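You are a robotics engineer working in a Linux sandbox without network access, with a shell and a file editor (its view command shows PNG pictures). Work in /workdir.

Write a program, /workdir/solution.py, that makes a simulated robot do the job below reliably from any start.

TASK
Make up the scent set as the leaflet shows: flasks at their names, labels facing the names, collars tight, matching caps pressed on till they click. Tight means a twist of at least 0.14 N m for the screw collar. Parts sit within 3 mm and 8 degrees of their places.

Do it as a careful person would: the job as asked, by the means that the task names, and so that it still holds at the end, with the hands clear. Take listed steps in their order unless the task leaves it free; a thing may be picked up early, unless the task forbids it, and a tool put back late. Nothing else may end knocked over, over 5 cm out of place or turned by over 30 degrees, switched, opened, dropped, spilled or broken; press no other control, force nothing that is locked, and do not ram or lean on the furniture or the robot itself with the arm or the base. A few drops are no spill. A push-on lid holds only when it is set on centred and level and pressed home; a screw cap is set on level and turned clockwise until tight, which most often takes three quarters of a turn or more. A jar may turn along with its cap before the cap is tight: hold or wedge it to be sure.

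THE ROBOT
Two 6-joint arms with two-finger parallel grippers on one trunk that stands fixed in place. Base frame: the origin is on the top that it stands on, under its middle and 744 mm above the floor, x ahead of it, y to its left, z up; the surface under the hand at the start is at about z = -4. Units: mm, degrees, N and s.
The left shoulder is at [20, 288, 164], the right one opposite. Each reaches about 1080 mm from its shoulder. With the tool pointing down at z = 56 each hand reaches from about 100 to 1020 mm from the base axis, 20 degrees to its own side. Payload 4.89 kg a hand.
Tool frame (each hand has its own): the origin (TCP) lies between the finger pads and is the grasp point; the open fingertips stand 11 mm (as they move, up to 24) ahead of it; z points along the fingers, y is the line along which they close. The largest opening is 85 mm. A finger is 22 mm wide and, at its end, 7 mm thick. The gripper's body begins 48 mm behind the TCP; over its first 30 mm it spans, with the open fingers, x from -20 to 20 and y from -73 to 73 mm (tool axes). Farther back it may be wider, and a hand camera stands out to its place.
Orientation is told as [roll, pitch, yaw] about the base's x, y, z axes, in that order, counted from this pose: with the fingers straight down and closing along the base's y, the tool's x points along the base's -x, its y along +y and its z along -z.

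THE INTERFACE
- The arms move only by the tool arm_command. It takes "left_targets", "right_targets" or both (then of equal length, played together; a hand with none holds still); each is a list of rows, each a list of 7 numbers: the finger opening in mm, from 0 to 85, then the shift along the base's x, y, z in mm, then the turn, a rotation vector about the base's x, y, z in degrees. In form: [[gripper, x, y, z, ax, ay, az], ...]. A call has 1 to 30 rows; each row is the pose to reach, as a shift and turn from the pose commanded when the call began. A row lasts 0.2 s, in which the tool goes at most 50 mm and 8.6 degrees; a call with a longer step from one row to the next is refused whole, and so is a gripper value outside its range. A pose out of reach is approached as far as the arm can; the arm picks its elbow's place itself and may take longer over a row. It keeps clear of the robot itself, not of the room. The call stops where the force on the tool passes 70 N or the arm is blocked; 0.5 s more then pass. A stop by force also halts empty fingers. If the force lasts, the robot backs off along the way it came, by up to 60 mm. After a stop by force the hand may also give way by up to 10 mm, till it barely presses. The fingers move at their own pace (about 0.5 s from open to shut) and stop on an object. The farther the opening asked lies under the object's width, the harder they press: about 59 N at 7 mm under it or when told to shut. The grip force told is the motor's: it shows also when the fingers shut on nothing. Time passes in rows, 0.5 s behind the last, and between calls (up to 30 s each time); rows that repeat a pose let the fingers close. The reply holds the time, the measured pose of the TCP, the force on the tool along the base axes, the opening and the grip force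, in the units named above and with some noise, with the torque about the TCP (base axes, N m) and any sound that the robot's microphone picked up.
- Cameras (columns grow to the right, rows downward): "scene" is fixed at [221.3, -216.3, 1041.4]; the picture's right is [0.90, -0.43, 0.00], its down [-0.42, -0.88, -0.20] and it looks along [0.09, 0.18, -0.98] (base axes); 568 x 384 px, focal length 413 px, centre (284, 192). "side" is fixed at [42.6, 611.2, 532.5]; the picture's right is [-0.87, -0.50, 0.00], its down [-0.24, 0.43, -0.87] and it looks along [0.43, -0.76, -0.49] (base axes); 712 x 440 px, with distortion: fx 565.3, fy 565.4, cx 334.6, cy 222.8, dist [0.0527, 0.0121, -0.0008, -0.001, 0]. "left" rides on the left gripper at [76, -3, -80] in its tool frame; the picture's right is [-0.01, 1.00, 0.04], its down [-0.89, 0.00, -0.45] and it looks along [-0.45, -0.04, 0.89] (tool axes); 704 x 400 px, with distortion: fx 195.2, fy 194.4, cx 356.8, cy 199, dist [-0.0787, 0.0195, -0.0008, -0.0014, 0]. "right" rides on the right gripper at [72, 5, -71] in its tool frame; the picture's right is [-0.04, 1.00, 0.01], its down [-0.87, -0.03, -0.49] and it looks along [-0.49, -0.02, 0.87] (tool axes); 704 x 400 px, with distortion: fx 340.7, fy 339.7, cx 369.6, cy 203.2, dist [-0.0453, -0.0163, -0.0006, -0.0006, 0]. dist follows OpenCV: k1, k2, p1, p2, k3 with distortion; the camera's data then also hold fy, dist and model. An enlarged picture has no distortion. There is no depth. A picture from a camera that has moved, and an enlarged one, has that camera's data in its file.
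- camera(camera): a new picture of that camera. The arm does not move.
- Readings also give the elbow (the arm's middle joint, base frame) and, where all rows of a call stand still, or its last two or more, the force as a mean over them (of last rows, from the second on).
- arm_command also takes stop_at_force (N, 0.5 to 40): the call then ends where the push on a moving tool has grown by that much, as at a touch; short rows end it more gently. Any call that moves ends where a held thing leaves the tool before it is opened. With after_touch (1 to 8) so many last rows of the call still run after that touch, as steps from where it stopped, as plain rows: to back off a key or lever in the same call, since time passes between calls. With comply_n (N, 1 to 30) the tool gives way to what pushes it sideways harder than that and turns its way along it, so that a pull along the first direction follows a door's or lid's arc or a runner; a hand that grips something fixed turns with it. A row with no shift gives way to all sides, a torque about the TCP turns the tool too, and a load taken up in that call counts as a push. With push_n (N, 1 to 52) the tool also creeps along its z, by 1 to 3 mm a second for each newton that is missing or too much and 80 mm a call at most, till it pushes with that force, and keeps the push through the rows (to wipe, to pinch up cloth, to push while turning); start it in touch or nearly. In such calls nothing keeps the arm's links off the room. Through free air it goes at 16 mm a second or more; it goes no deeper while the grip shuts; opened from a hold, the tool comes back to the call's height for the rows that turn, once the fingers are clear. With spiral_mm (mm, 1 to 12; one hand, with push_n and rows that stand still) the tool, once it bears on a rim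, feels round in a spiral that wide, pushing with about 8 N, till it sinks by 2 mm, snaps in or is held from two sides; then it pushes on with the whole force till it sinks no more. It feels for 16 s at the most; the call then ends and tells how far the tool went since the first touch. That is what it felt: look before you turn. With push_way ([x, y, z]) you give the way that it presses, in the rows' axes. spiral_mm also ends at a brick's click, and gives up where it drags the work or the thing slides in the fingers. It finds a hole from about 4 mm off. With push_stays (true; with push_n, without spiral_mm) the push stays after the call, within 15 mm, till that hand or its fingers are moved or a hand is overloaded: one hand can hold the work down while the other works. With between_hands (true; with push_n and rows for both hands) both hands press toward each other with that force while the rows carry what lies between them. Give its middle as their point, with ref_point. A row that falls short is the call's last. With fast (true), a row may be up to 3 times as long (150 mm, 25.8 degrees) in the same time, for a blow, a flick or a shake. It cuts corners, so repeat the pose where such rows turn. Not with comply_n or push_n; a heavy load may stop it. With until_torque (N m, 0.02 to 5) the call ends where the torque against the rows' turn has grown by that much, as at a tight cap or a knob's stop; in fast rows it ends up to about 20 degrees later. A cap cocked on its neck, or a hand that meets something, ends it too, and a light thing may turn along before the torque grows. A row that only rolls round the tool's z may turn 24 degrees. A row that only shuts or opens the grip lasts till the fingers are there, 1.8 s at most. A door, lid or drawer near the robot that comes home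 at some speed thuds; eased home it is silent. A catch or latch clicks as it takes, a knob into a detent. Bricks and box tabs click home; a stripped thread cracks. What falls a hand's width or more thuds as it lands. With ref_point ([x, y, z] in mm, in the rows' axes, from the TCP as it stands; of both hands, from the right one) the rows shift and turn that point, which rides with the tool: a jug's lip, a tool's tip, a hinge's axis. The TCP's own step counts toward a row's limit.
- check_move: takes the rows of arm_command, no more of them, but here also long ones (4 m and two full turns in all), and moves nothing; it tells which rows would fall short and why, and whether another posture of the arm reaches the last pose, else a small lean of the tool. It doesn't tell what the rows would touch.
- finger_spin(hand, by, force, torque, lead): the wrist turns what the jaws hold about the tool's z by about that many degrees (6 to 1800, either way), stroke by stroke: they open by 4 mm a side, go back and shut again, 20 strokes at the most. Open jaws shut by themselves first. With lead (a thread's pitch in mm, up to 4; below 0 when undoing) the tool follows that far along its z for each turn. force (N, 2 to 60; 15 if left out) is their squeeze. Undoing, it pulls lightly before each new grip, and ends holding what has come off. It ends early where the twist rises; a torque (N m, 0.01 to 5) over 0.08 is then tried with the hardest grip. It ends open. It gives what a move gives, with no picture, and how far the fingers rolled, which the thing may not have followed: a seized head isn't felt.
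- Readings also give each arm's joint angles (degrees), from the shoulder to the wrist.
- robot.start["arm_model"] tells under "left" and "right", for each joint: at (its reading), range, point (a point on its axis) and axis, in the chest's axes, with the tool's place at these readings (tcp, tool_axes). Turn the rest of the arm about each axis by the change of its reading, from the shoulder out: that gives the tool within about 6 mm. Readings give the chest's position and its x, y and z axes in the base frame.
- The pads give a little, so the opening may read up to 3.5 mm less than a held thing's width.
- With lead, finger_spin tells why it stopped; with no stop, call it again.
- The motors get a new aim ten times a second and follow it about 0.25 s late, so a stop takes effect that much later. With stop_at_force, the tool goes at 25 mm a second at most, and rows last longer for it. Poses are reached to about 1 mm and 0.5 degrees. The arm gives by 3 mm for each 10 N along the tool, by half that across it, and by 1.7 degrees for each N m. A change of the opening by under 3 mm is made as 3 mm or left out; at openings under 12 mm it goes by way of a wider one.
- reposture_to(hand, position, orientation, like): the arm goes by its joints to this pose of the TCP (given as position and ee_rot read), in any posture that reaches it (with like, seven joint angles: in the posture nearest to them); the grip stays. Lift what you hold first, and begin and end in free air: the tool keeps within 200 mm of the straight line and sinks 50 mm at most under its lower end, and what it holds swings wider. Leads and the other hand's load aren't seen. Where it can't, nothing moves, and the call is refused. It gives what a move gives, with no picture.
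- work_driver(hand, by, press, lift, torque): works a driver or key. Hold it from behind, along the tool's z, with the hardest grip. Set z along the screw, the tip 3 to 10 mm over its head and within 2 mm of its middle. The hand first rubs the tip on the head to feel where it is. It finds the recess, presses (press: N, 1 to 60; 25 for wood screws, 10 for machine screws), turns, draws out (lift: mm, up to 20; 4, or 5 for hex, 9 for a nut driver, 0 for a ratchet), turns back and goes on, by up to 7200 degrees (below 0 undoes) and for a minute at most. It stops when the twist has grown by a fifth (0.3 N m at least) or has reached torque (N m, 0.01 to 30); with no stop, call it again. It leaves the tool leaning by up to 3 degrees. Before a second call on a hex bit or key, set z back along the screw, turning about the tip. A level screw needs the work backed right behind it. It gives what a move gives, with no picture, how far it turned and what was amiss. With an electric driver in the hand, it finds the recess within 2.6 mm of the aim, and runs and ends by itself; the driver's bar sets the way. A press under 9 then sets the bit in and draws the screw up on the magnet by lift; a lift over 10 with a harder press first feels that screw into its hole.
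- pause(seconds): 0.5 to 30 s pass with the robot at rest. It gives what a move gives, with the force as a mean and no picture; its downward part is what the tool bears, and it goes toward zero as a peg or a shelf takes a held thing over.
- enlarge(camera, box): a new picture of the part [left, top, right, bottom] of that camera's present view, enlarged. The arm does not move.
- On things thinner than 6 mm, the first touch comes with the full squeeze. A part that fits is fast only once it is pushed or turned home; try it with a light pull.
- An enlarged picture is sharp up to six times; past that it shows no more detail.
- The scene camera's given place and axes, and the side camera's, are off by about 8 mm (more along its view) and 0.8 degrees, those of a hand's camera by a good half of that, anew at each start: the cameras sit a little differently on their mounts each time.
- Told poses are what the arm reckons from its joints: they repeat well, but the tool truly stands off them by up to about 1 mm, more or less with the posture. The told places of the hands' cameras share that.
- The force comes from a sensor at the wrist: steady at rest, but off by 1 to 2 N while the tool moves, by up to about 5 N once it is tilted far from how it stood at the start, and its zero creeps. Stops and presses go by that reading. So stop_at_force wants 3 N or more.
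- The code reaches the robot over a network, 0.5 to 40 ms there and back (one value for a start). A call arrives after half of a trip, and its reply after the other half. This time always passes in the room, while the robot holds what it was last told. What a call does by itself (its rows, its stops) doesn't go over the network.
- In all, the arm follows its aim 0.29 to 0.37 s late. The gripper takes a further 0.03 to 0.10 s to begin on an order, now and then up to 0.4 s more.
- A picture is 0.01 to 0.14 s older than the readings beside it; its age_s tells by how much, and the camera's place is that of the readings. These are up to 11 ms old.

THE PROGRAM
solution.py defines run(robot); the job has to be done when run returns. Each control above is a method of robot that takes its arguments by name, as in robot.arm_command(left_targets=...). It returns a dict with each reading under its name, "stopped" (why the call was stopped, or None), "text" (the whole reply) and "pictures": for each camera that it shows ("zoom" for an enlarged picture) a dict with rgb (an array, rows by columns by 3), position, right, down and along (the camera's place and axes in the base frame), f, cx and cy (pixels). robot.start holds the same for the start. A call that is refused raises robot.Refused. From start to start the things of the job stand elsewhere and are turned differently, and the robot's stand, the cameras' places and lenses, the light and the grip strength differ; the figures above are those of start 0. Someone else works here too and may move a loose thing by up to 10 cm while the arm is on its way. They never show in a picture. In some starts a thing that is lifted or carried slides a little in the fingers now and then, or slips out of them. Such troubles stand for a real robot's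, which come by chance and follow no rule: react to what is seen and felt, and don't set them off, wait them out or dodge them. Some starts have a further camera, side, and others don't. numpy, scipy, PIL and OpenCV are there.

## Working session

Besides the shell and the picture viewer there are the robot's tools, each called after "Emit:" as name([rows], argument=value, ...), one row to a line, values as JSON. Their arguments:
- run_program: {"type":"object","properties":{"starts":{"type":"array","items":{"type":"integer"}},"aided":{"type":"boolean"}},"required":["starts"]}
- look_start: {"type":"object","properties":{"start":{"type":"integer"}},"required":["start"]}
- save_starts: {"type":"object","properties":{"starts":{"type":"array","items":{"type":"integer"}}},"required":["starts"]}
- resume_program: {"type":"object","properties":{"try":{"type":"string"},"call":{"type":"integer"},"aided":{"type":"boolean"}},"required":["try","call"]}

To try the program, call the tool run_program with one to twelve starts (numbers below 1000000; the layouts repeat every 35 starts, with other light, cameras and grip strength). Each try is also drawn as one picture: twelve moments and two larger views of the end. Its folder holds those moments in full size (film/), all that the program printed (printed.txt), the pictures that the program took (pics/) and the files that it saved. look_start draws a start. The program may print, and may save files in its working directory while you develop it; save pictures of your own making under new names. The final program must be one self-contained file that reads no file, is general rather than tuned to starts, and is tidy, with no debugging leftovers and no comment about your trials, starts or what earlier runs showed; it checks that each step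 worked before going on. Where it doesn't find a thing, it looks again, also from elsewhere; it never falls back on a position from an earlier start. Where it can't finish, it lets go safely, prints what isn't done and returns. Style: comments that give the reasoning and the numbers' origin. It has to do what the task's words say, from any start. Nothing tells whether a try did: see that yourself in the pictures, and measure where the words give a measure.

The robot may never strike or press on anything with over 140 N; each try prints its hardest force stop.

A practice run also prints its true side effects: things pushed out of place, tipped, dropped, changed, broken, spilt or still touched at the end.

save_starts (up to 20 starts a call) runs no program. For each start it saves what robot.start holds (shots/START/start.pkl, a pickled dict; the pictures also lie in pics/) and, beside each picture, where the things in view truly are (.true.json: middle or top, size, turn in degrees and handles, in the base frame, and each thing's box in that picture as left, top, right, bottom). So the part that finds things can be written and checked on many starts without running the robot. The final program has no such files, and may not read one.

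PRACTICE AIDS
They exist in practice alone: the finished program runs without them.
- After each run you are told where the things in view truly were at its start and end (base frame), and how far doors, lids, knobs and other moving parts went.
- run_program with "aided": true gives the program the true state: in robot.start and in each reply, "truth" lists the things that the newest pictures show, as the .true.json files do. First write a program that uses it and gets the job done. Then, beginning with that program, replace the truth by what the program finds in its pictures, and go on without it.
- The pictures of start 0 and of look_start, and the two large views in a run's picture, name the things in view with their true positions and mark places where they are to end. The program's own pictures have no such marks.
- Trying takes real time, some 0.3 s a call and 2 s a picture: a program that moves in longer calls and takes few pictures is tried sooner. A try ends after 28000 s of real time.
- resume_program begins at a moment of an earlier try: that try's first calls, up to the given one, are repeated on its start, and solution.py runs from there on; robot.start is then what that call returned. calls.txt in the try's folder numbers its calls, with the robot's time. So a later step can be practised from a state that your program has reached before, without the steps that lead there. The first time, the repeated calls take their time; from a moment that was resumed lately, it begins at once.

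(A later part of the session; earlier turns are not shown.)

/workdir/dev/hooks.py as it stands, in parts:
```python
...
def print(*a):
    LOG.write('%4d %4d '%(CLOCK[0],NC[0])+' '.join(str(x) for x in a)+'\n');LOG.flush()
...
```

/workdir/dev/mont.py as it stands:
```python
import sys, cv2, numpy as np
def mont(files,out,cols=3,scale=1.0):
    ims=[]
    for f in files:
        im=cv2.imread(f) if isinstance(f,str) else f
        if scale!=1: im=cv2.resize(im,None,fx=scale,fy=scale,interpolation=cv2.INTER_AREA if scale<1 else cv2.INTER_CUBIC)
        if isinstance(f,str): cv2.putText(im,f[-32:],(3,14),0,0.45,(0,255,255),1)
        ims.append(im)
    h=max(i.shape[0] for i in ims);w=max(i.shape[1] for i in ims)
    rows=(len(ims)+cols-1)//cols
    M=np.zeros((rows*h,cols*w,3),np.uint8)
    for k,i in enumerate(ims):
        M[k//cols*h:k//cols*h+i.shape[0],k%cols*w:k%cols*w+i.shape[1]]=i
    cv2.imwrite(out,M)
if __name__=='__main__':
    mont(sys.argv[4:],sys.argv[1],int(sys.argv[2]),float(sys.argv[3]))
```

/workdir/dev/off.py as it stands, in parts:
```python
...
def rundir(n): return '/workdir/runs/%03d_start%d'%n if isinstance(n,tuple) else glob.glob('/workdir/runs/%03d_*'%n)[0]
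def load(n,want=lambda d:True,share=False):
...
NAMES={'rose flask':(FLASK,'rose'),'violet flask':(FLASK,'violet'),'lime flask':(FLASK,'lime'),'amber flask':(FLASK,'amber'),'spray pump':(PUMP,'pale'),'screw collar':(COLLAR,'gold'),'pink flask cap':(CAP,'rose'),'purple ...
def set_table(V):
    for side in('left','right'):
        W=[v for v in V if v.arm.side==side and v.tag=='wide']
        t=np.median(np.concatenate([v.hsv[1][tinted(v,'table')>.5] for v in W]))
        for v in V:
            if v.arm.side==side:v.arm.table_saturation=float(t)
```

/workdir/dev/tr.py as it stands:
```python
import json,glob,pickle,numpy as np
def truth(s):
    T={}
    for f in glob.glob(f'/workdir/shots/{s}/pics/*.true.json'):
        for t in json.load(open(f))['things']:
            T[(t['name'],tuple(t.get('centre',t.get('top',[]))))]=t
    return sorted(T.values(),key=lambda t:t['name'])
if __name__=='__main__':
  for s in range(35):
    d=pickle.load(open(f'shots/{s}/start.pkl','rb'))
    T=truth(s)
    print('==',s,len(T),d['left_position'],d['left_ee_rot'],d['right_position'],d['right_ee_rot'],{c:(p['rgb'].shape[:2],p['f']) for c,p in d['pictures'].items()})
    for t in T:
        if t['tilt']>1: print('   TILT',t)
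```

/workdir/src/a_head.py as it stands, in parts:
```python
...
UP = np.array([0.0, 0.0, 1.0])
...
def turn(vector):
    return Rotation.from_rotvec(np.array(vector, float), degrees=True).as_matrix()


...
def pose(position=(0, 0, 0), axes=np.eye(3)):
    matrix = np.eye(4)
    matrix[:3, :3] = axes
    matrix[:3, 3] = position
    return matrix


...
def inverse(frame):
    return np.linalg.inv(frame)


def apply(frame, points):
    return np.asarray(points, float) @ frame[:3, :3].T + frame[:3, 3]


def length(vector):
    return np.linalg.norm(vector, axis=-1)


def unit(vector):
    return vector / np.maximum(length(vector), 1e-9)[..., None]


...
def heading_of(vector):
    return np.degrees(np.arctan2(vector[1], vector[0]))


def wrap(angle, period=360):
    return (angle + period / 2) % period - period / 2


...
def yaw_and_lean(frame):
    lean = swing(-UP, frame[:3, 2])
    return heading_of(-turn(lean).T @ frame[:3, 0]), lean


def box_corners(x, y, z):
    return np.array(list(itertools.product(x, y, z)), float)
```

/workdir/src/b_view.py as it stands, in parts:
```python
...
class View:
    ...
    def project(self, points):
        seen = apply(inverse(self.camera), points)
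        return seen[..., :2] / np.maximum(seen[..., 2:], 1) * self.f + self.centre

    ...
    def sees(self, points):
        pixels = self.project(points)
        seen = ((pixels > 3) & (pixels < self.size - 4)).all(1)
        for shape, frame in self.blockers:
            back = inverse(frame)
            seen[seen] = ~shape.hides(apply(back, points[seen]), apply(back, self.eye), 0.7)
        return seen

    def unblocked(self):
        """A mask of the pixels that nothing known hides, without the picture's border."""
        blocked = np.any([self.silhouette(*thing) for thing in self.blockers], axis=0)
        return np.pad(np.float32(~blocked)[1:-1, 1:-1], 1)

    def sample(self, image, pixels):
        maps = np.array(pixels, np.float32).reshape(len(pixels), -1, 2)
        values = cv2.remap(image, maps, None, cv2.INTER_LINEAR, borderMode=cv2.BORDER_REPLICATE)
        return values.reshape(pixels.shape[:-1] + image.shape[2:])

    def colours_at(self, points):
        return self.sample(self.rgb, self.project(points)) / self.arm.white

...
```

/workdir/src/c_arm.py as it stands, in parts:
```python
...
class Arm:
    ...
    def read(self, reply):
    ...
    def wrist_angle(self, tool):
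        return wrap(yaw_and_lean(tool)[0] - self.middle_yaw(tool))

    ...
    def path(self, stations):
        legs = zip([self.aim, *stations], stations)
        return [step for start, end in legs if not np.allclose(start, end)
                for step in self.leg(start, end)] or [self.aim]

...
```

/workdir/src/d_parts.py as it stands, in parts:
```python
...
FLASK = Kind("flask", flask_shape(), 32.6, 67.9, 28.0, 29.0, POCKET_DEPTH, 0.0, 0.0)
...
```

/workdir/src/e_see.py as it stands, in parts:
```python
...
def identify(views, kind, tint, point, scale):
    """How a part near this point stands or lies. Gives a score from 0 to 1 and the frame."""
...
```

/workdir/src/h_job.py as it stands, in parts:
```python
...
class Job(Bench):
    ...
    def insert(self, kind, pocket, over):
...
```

View /workdir/dev/m1.png

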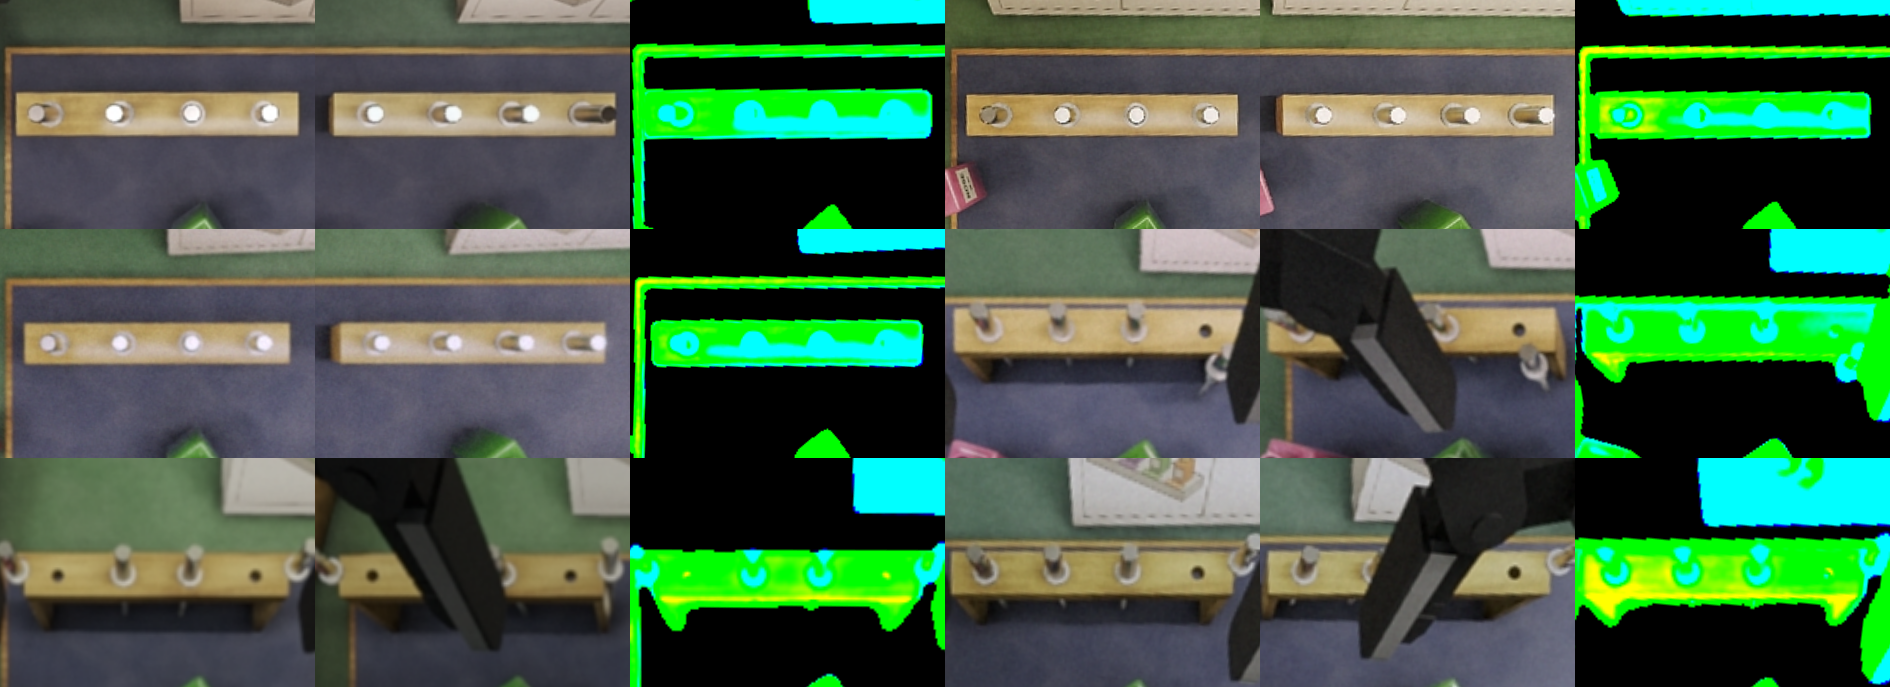

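```bash
cd /workdir && cat > dev/c11.py <<'E'
exec(open('/workdir/dev/off.py').read())
import time
from scipy import signal
def circles(views, floor, radius, height, step=1.5):
    x, y = np.mgrid[-230:231:step, -520:521:step]
    points = apply(floor, np.dstack([x, y, height + 0 * x]))
    total=count=0
    for view in views:
        pixels=view.project(points)
        seen=view.sample(cv2.erode(view.unblocked(),np.ones((7,7))),pixels)
        dx,dy=np.gradient(np.log(view.sample(view.rgb,pixels)+20),axis=(0,1))
        e=((dx+1j*dy)**2).sum(2)
        total=total+seen*e/(np.abs(e)+K**2);count=count+seen
    u,v=np.mgrid[-9:10,-9:10]*step;o=u+1j*v+1e-9
    k=np.exp(-((abs(o)-radius)/1.2)**2);k=k/k.sum()*(o.conj()/abs(o))**2
    return signal.fftconvolve(total/np.maximum(count,2),k,'same').real,points
for K in (0.06,0.15):
  for run,s in ((13,0),(13,2),(13,27),(9,6),(9,10),(9,17)):
    if run==13:
        V=[v for v in load((13,s),lambda d:d['tags'][0]=='survey')][:6];tray=V[0].d['tray']
    else:
        V=[v for v in load((9,s),lambda d:d['tag']=='wide') if v.arm.side=='left'];tray=pickle.load(open(rundir((9,s))+'/tray.pkl','rb'))
    floor=tray@pose(-UP*25);t=time.time()
    P=np.array([t['centre'] for t in truth(s) if t['name']=='spray pump'])
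    a,pts=circles(V,floor,8.7,58+2);b,_=circles(V,floor,5.7,81.5+2)
    score=np.sqrt(np.maximum(a,0)*np.maximum(b,0))
    pk=(score==ndimage.maximum_filter(score,15))&(score>.03)
    r=sorted(zip(score[pk],a[pk],b[pk],pts[pk]),key=lambda r:-r[0])[:7]
    print(s,'%.1fs'%(time.time()-t),apply(inverse(floor),P)[:,2].round()-41,' '.join('%d(%d,%d)%s'%(sc*100,aa*100,bb*100,'*' if length(P[:,:2]-p[:2]).min()<6 else apply(inverse(floor),p)[:2].round()) for sc,aa,bb,p in r))
E
python dev/c11.py
```

```text
0 0.3s [3. 3. 3. 3.] 51(48,55)* 48(38,59)* 46(35,60)* 36(36,36)* 27(23,32)[ -32. -187.] 25(22,28)[ -32. -136.] 24(57,10)[-116.  272.]
2 0.2s [4. 4. 4. 4.] 48(41,57)* 44(35,54)* 39(34,45)[  61. -190.] 39(33,47)* 38(32,46)* 25(22,28)[ 160. -121.] 23(25,21)[  97. -272.]
27 0.2s [3. 3. 3. 3.] 52(43,63)* 43(32,59)* 41(29,57)* 39(25,59)* 28(30,26)[-70. 281.] 25(23,28)[ 180. -126.] 23(38,13)[ 186. -148.]
6 0.1s [4. 4. 4. 0.] 40(36,43)[ 64. -74.] 33(25,43)[ -18. -130.] 30(28,32)[ -22. -103.] 30(47,19)* 28(45,18)* 28(47,17)[ 112. -123.] 28(35,22)*
10 0.1s [3. 4. 4. 4.] 59(41,83)* 53(40,69)* 36(34,38)* 34(32,35)[ 46. 356.] 33(27,41)[-28. -22.] 32(33,32)[-26.  28.] 32(25,42)[-26.  56.]
17 0.1s [3. 3. 3. 3.] 41(29,56)[  34. -132.] 41(41,40)[ -22. -132.] 40(48,33)* 33(34,33)[ 56. 194.] 32(31,32)* 30(33,26)[ 16. 323.] 29(39,22)*
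0 0.2s [3. 3. 3. 3.] 35(31,40)* 33(24,45)* 30(19,47)* 24(21,26)* 23(19,29)[ -34. -187.] 20(17,24)[ -32. -136.] 19(17,20)[-34.  24.]
2 0.2s [4. 4. 4. 4.] 31(23,41)* 30(22,41)[  61. -190.] 28(19,41)* 25(18,35)* 23(15,35)* 20(25,16)[-42. 299.] 20(16,24)[ 160. -121.]
27 0.2s [3. 3. 3. 3.] 32(23,45)* 24(15,40)* 23(12,42)* 22(11,43)* 21(21,22)[-70. 281.] 18(9,38)[  60. -192.] 18(14,23)[ -34. -138.]
6 0.1s [4. 4. 4. 0.] 29(23,39)[ 64. -76.] 26(22,32)[ -22. -103.] 25(22,29)[ -18. -132.] 22(26,20)[ 56. 315.] 22(17,28)[ 55. 189.] 21(12,37)[ 61. -49.] 20(38,11)[ 112. -121.]
10 0.1s [3. 4. 4. 4.] 40(28,55)* 37(28,49)* 25(23,27)[ 46. 356.] 24(22,27)[ -7. 289.] 24(18,30)[ 44. 343.] 22(31,16)[-23. 197.] 22(17,27)[-28. -22.]
17 0.1s [3. 3. 3. 3.] 33(32,35)[ -22. -132.] 30(20,45)[  34. -132.] 28(28,28)[ 56. 194.] 26(30,22)* 24(22,27)* 24(23,25)[ 16. 323.] 20(26,16)[-22. 190.]
```

```bash
cd /workdir && cat > dev/c12.py <<'E'
exec(open('/workdir/dev/off.py').read())
sets=[]
for s in (2,6,10,14,17,22,28):
  tray=pickle.load(open(rundir((9,s))+'/tray.pkl','rb'));sc=length(tray[:3,0])
  V=load((9,s),lambda d:d['tag']=='wide' or isinstance(d['tag'],tuple));set_table(V)
  for n,(k,tint) in NAMES.items():
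    W=[v for v in V if v.tag[0]==n]
    if len(W)<2 or k is not FLASK:continue
    sets.append((s,n,tint,W,W[0].tag[1],sc))
import re
for s in (0,2,27):
  seen={}
  for l in open(rundir((13,s))+'/log.txt'):
    m=re.search(r'identify flask (\w+) (\[.*?\]) \[(.*?)\] (\S+)',l)
    if m and float(m[4])>.6:
        ns=eval(m[2]);P=np.array(m[3].split(),float)
        if m[1] not in seen or seen[m[1]][0][0]==ns[0]: seen[m[1]]=(ns,P)
  for t,(ns,P) in seen.items():
    W=load((13,s),lambda d:d['n'] in ns);sets.append((s,t+' flask',t,W,P,length(W[0].d['tray'][:3,0])))
out=[]
for s,n,tint,W,P,sc in sets:
    score,f=identify(W,FLASK,tint,P,sc)
    out.append((s,n,tint,W,f,score))
def chroma(view,face,zs):
    p=apply(face,box_corners([-16.3],np.linspace(-11,11,8),zs));seen=view.sees(p)
    if seen.mean()<.5:return None
    c=np.median(view.colours_at(p[seen]),0)+5;return c/c.sum()
for s,n,tint,W,f,score in out:
    tt=[t for t in truth(s) if t['name']==n][0];o=''
    for a in range(0,360,90):
        face=f@pose(axes=turn(UP*a));islab=abs(wrap(heading_of(face[:3,0])-90-tt['yaw']))<20
        o+=' |%s'%('L' if islab else '')
        for v in W:
            c=-unit(v.eye-apply(face,[-16,0,32]))@unit(face[:3,0])
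            if c>.12:
                l,up,dn=(chroma(v,face,z) for z in(np.linspace(24,40,6),[47,49,51],[12,15,18]))
                if l is None or up is None or dn is None:continue
                o+=' %d/%d/%d(%d)'%(100*length(l-up),100*length(l-dn),100*length(l-(up+dn)/2),c*100)
    print(s,tint,'%.2f'%score,tt['tilt'],o)
E
python dev/c12.py
```

```text
2 lime 0.78 0  |L 17/7/11(49) | | | 3/6/1(48)
2 amber 0.83 90  | 11/7/2(36) 6/3/1(50) |L | | 14/7/11(81) 8/3/2(81)
6 rose 0.77 0  |L 11/11/11(41) | | 3/5/0(14) | 3/2/0(42) 5/7/2(13)
6 amber 0.77 0  |L 28/6/16(41) | 10/9/0(15) | 4/15/5(41) | 3/1/1(15)
10 rose 0.89 0  | 2/7/2(48) | |L | 1/3/1(48)
10 violet 0.79 0  | 3/4/3(41) | | 4/4/0(20) |L 13/16/15(41) 11/9/10(20)
10 amber 0.84 0  |L 17/4/8(15) 28/7/17(43) | 12/9/1(16) | | 4/12/4(43)
14 rose 0.84 0  | 0/7/3(47) | | |L 15/16/16(46)
14 violet 0.82 0  | 2/5/3(45) | | |L 15/18/17(45)
17 violet 0.78 0  | 3/4/2(41) | | 3/4/0(21) |L 11/16/13(41) 7/9/8(21)
28 lime 0.80 0  |L 12/7/9(48) | | | 3/8/2(48)
28 amber 0.76 90  | | | 2/1/1(34) 0/3/1(51) |L 38/21/29(81) 33/25/29(80)
0 rose 0.86 0  | 2/4/0(36) | | 2/5/1(29) |L 12/5/8(27) 12/9/10(35)
0 violet 0.79 0  | 0/3/1(46) 3/2/2(13) | 3/2/0(13) | 0/4/2(45) |L 5/6/6(14) 13/13/13(46)
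0 lime 0.68 0  |L 7/6/4(15) 14/6/9(39) | 7/5/1(16) | 5/8/1(40) | 3/7/1(39) 3/3/0(16)
0 amber 0.75 0  | 6/6/0(35) | |L 23/3/12(28) | 6/8/0(27) 2/7/2(33)
2 rose 0.82 0  | 2/9/3(33) 3/6/1(32) |L 14/9/11(31) | | 2/6/1(34)
2 violet 0.81 0  |L 11/7/9(15) 16/10/13(49) | 1/3/1(44) 4/4/0(14) | 1/3/1(45) |
2 lime 0.75 0  |L 14/7/9(41) | | 11/9/1(22) | 7/9/1(22) 3/3/0(42)
2 amber 0.73 90  | 11/6/2(41) | | 1/2/1(18) | 13/5/9(80) 7/4/1(76)
27 rose 0.71 0  |L 16/3/9(45) 11/2/4(18) | 3/5/1(17) 3/6/4(44) | 6/9/1(17) | 1/5/1(44)
27 violet 0.80 0  | 1/4/2(50) | 2/3/0(48) | 1/4/1(49) |L
27 lime 0.70 0  |L 12/7/8(34) 17/6/10(32) | 5/8/1(35) | | 5/8/1(33)
27 amber 0.81 0  | 9/19/6(17) 3/17/7(40) | 3/8/3(48) 2/9/4(43) 5/9/1(29) | 5/6/1(27) |L
```

```bash
cd /workdir && python - <<'E'
s=open('dev/c12.py').read()
s=s[:s.index('def chroma')]+'''
F=[]
for s,n,tint,W,f,score in out:
    tt=[t for t in truth(s) if t['name']==n][0]
    for a in range(0,360,90):
        face=f@pose(axes=turn(UP*a));islab=abs(wrap(heading_of(face[:3,0])-90-tt['yaw']))<20
        for v in W:
            c=-unit(v.eye-apply(face,[-16,0,32]))@unit(face[:3,0])
            if c>.12:
                z,y=np.mgrid[54:-.1:-.5,16:-16.1:-.5]
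                F.append((s,tint,islab,c,v.colours_at(apply(face,np.dstack([0*z-16.3,y,z])))))
pickle.dump(F,open('dev/faces.pkl','wb'))
ims=[]
for s,tint,islab,c,im in sorted(F,key=lambda r:(not r[2],r[3])):
    im=np.uint8(np.clip(im*1.3,0,255))[...,::-1].copy();cv2.putText(im,'%d %d'%(s,c*100),(1,104),0,.35,(0,255,255));ims.append(im)
mont(ims,'dev/m1.png',24)
'''
open('dev/c12.py','w').write(s)
E
python dev/c12.py
```

```text
(no output)
```

View /workdir/dev/m1.png

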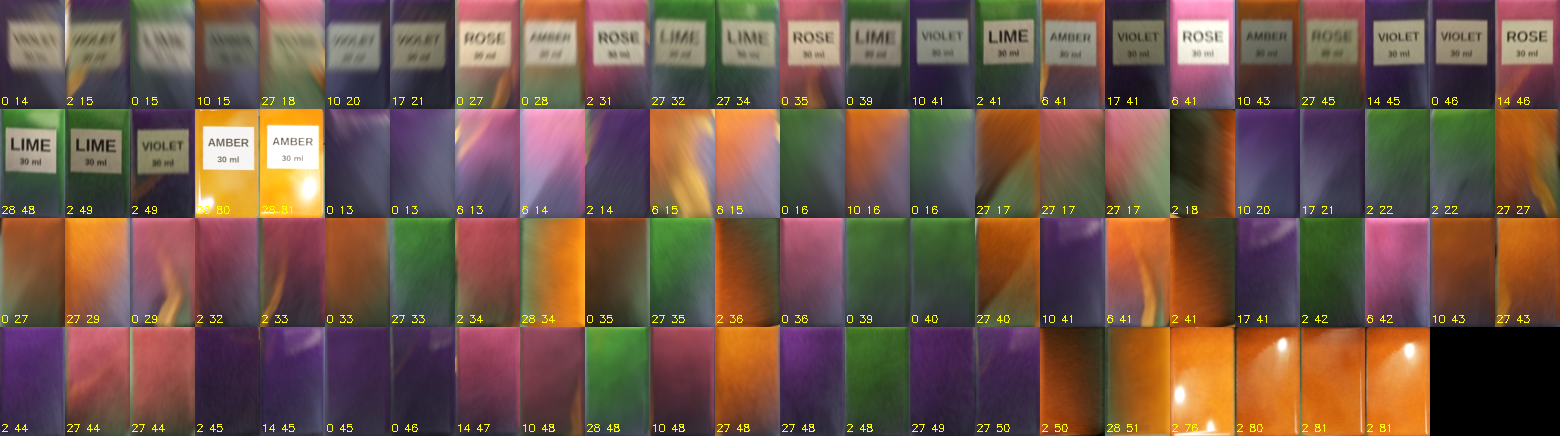

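```bash
cd /workdir && cat > dev/c13.py <<'E'
import pickle,numpy as np
from scipy import ndimage
F=pickle.load(open('dev/faces.pkl','rb'))
def m(im):
    p=np.log(im[(54-50)*2:(54-19)*2+1:2,14:51:4]+20).mean(1)
    z=np.arange(len(p));r=p-ndimage.gaussian_filter1d(p,2.5,axis=0,mode='nearest')
    return np.linalg.norm(r[3:-3],axis=1).mean()
for lab in(True,False):
    r=sorted((round(m(im)*1000),round(c*100)) for s,t,l,c,im in F if l==lab)
    print(lab,r if lab else r[-16:])
E
python dev/c13.py
```

```text
True [(36, 18), (55, 16), (56, 16), (77, 14), (93, 20), (97, 45), (101, 15), (110, 28), (112, 21), (117, 28), (123, 35), (126, 32), (132, 42), (133, 42), (139, 32), (140, 36), (142, 43), (147, 41), (154, 39), (164, 47), (179, 46), (180, 50), (182, 42), (204, 41), (219, 46), (227, 49), (228, 81), (237, 49), (258, 82)]
False [(10, 44), (10, 45), (10, 50), (11, 42), (11, 51), (12, 36), (13, 41), (13, 46), (13, 50), (13, 81), (15, 41), (19, 46), (20, 42), (21, 77), (25, 80), (33, 82)]
```

```bash
cd /workdir && ls runs/013_start27/ | grep -v pkl; ls runs/013_start27/film; python - <<'E'
import cv2,glob,sys
sys.path.insert(0,'dev')
from mont import mont
F=sorted(glob.glob('runs/013_start27/film/*'))
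print(cv2.imread(F[0]).shape)
mont([F[3],'shots/2/pics/000_scene.png'],'dev/m1.png',2)
E
```

```text
calls.txt
film
film.png
log.txt
pics
printed.txt
solution.py
00_0s.png
01_27s.png
02_54s.png
03_90s.png
04_117s.png
05_157s.png
06_197s.png
07_262s.png
08_327s.png
09_452s.png
10_568s.png
11_697s.png
(400, 640, 3)
```

View /workdir/dev/m1.png

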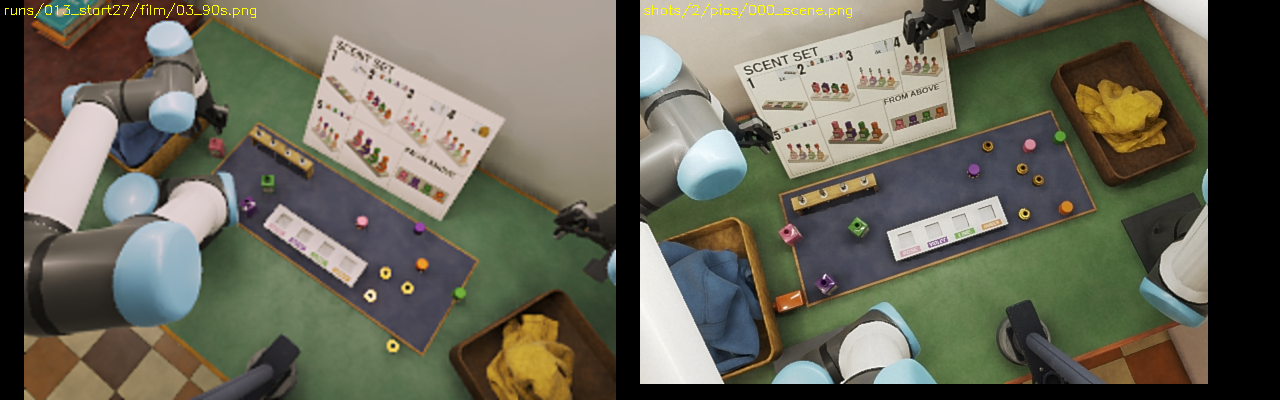

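```bash
cd /workdir && grep -v check_move runs/013_start27/calls.txt | tail -12 | cut -c1-260; tail -30 runs/013_start27/calls.txt | head -3 | cut -c1-400; python - <<'E'
exec(open('/workdir/dev/off.py').read())
for v in load((13,27),lambda d:d['n'] in(197,199)):
    t=v.arm.tool;print(t[:3,3],yaw_and_lean(t),v.arm.wrist_angle(t),apply(t,[0,0,-242])-v.arm.foot)
E
grep -n "check_move" dev/e*.py | head; python - <<'E'
import pickle
d=pickle.load(open('/workdir/shots/0/start.pkl','rb'))
print(d['arm_model']['left'])
E
```

```text
1273 677.9 s arm_command
1274 677.9 s enlarge
1275 677.9 s enlarge
1288 680.4 s arm_command
1289 680.4 s enlarge
1290 680.5 s enlarge
1443 685.9 s arm_command
1444 686.9 s arm_command
1465 687.9 s arm_command
1466 688.9 s arm_command
1467 695.5 s arm_command
1468 697.5 s arm_command
1439 685.1 s check_move
1440 685.1 s check_move
1441 685.1 s check_move
[171.8 586.4 169.9] (np.float64(-149.99179234124028), array([-2.52,  3.97,  0.  ])) 118.63996477468424 [128.55 177.05 411.08]
[130.9 610.3 169.7] (np.float64(-89.80454097457849), array([-5.2 ,  0.08,  0.  ])) 162.37658440398945 [ 71.25 212.23 410.7 ]
dev/e1.py:20:    r=robot.check_move(left_targets=[[85,0,0,0,0,0,170],[85,900,0,0,0,0,170]]);print(r)
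dev/e2.py:8:        print(yaw,z,robot.check_move(left_targets=rows)['text'][:330],time.time()-t)
dev/e2.py:11:        print(yaw,robot.check_move(right_targets=rows)['text'][:330])
dev/e5.py:20:        print(name,robot.check_move(right_targets=[[38,0,0,0,0,0,f(-20.*k)] for k in range(1,17)])['text'][:200])
dev/e7.py:16:    print(robot.check_move(right_targets=rows)['text'])
{'at': [16.87, 7.55, 0.0, 84.88, 92.45, 89.99, 16.88], 'range': [[-170.0, 170.0], [-95.0, 112.0], [0.0, 0.0], [2.0, 164.0], [-66.0, 273.0], [-170.0, 170.0], [-175.0, 175.0]], 'point': [[60.0, 420.0, 0.0], [19.9, 287.9, 0.0], [19.9, 287.9, 0.0], [111.4, 397.1, 421.4], [486.2, 283.4, 404.8], [449.3, 161.9, 404.8], [545.0, 132.8, 304.8]], 'axis': [[0.0, 0.0, -1.0], [0.2902, 0.957, 0.0], [0.0, 0.0, 0.0], [0.2902, 0.957, 0.0], [-0.2902, -0.957, 0.0], [0.957, -0.2902, 0.0004], [-0.0003, 0.0004, 1.0]], 'slides': [False, False, False, False, False, False, False], 'tcp': [545.1, 132.8, 162.8], 'tool_axes': [[-1.0, -0.0001, -0.0003], [-0.0001, 1.0, -0.0004], [0.0003, -0.0004, -1.0]]}
```

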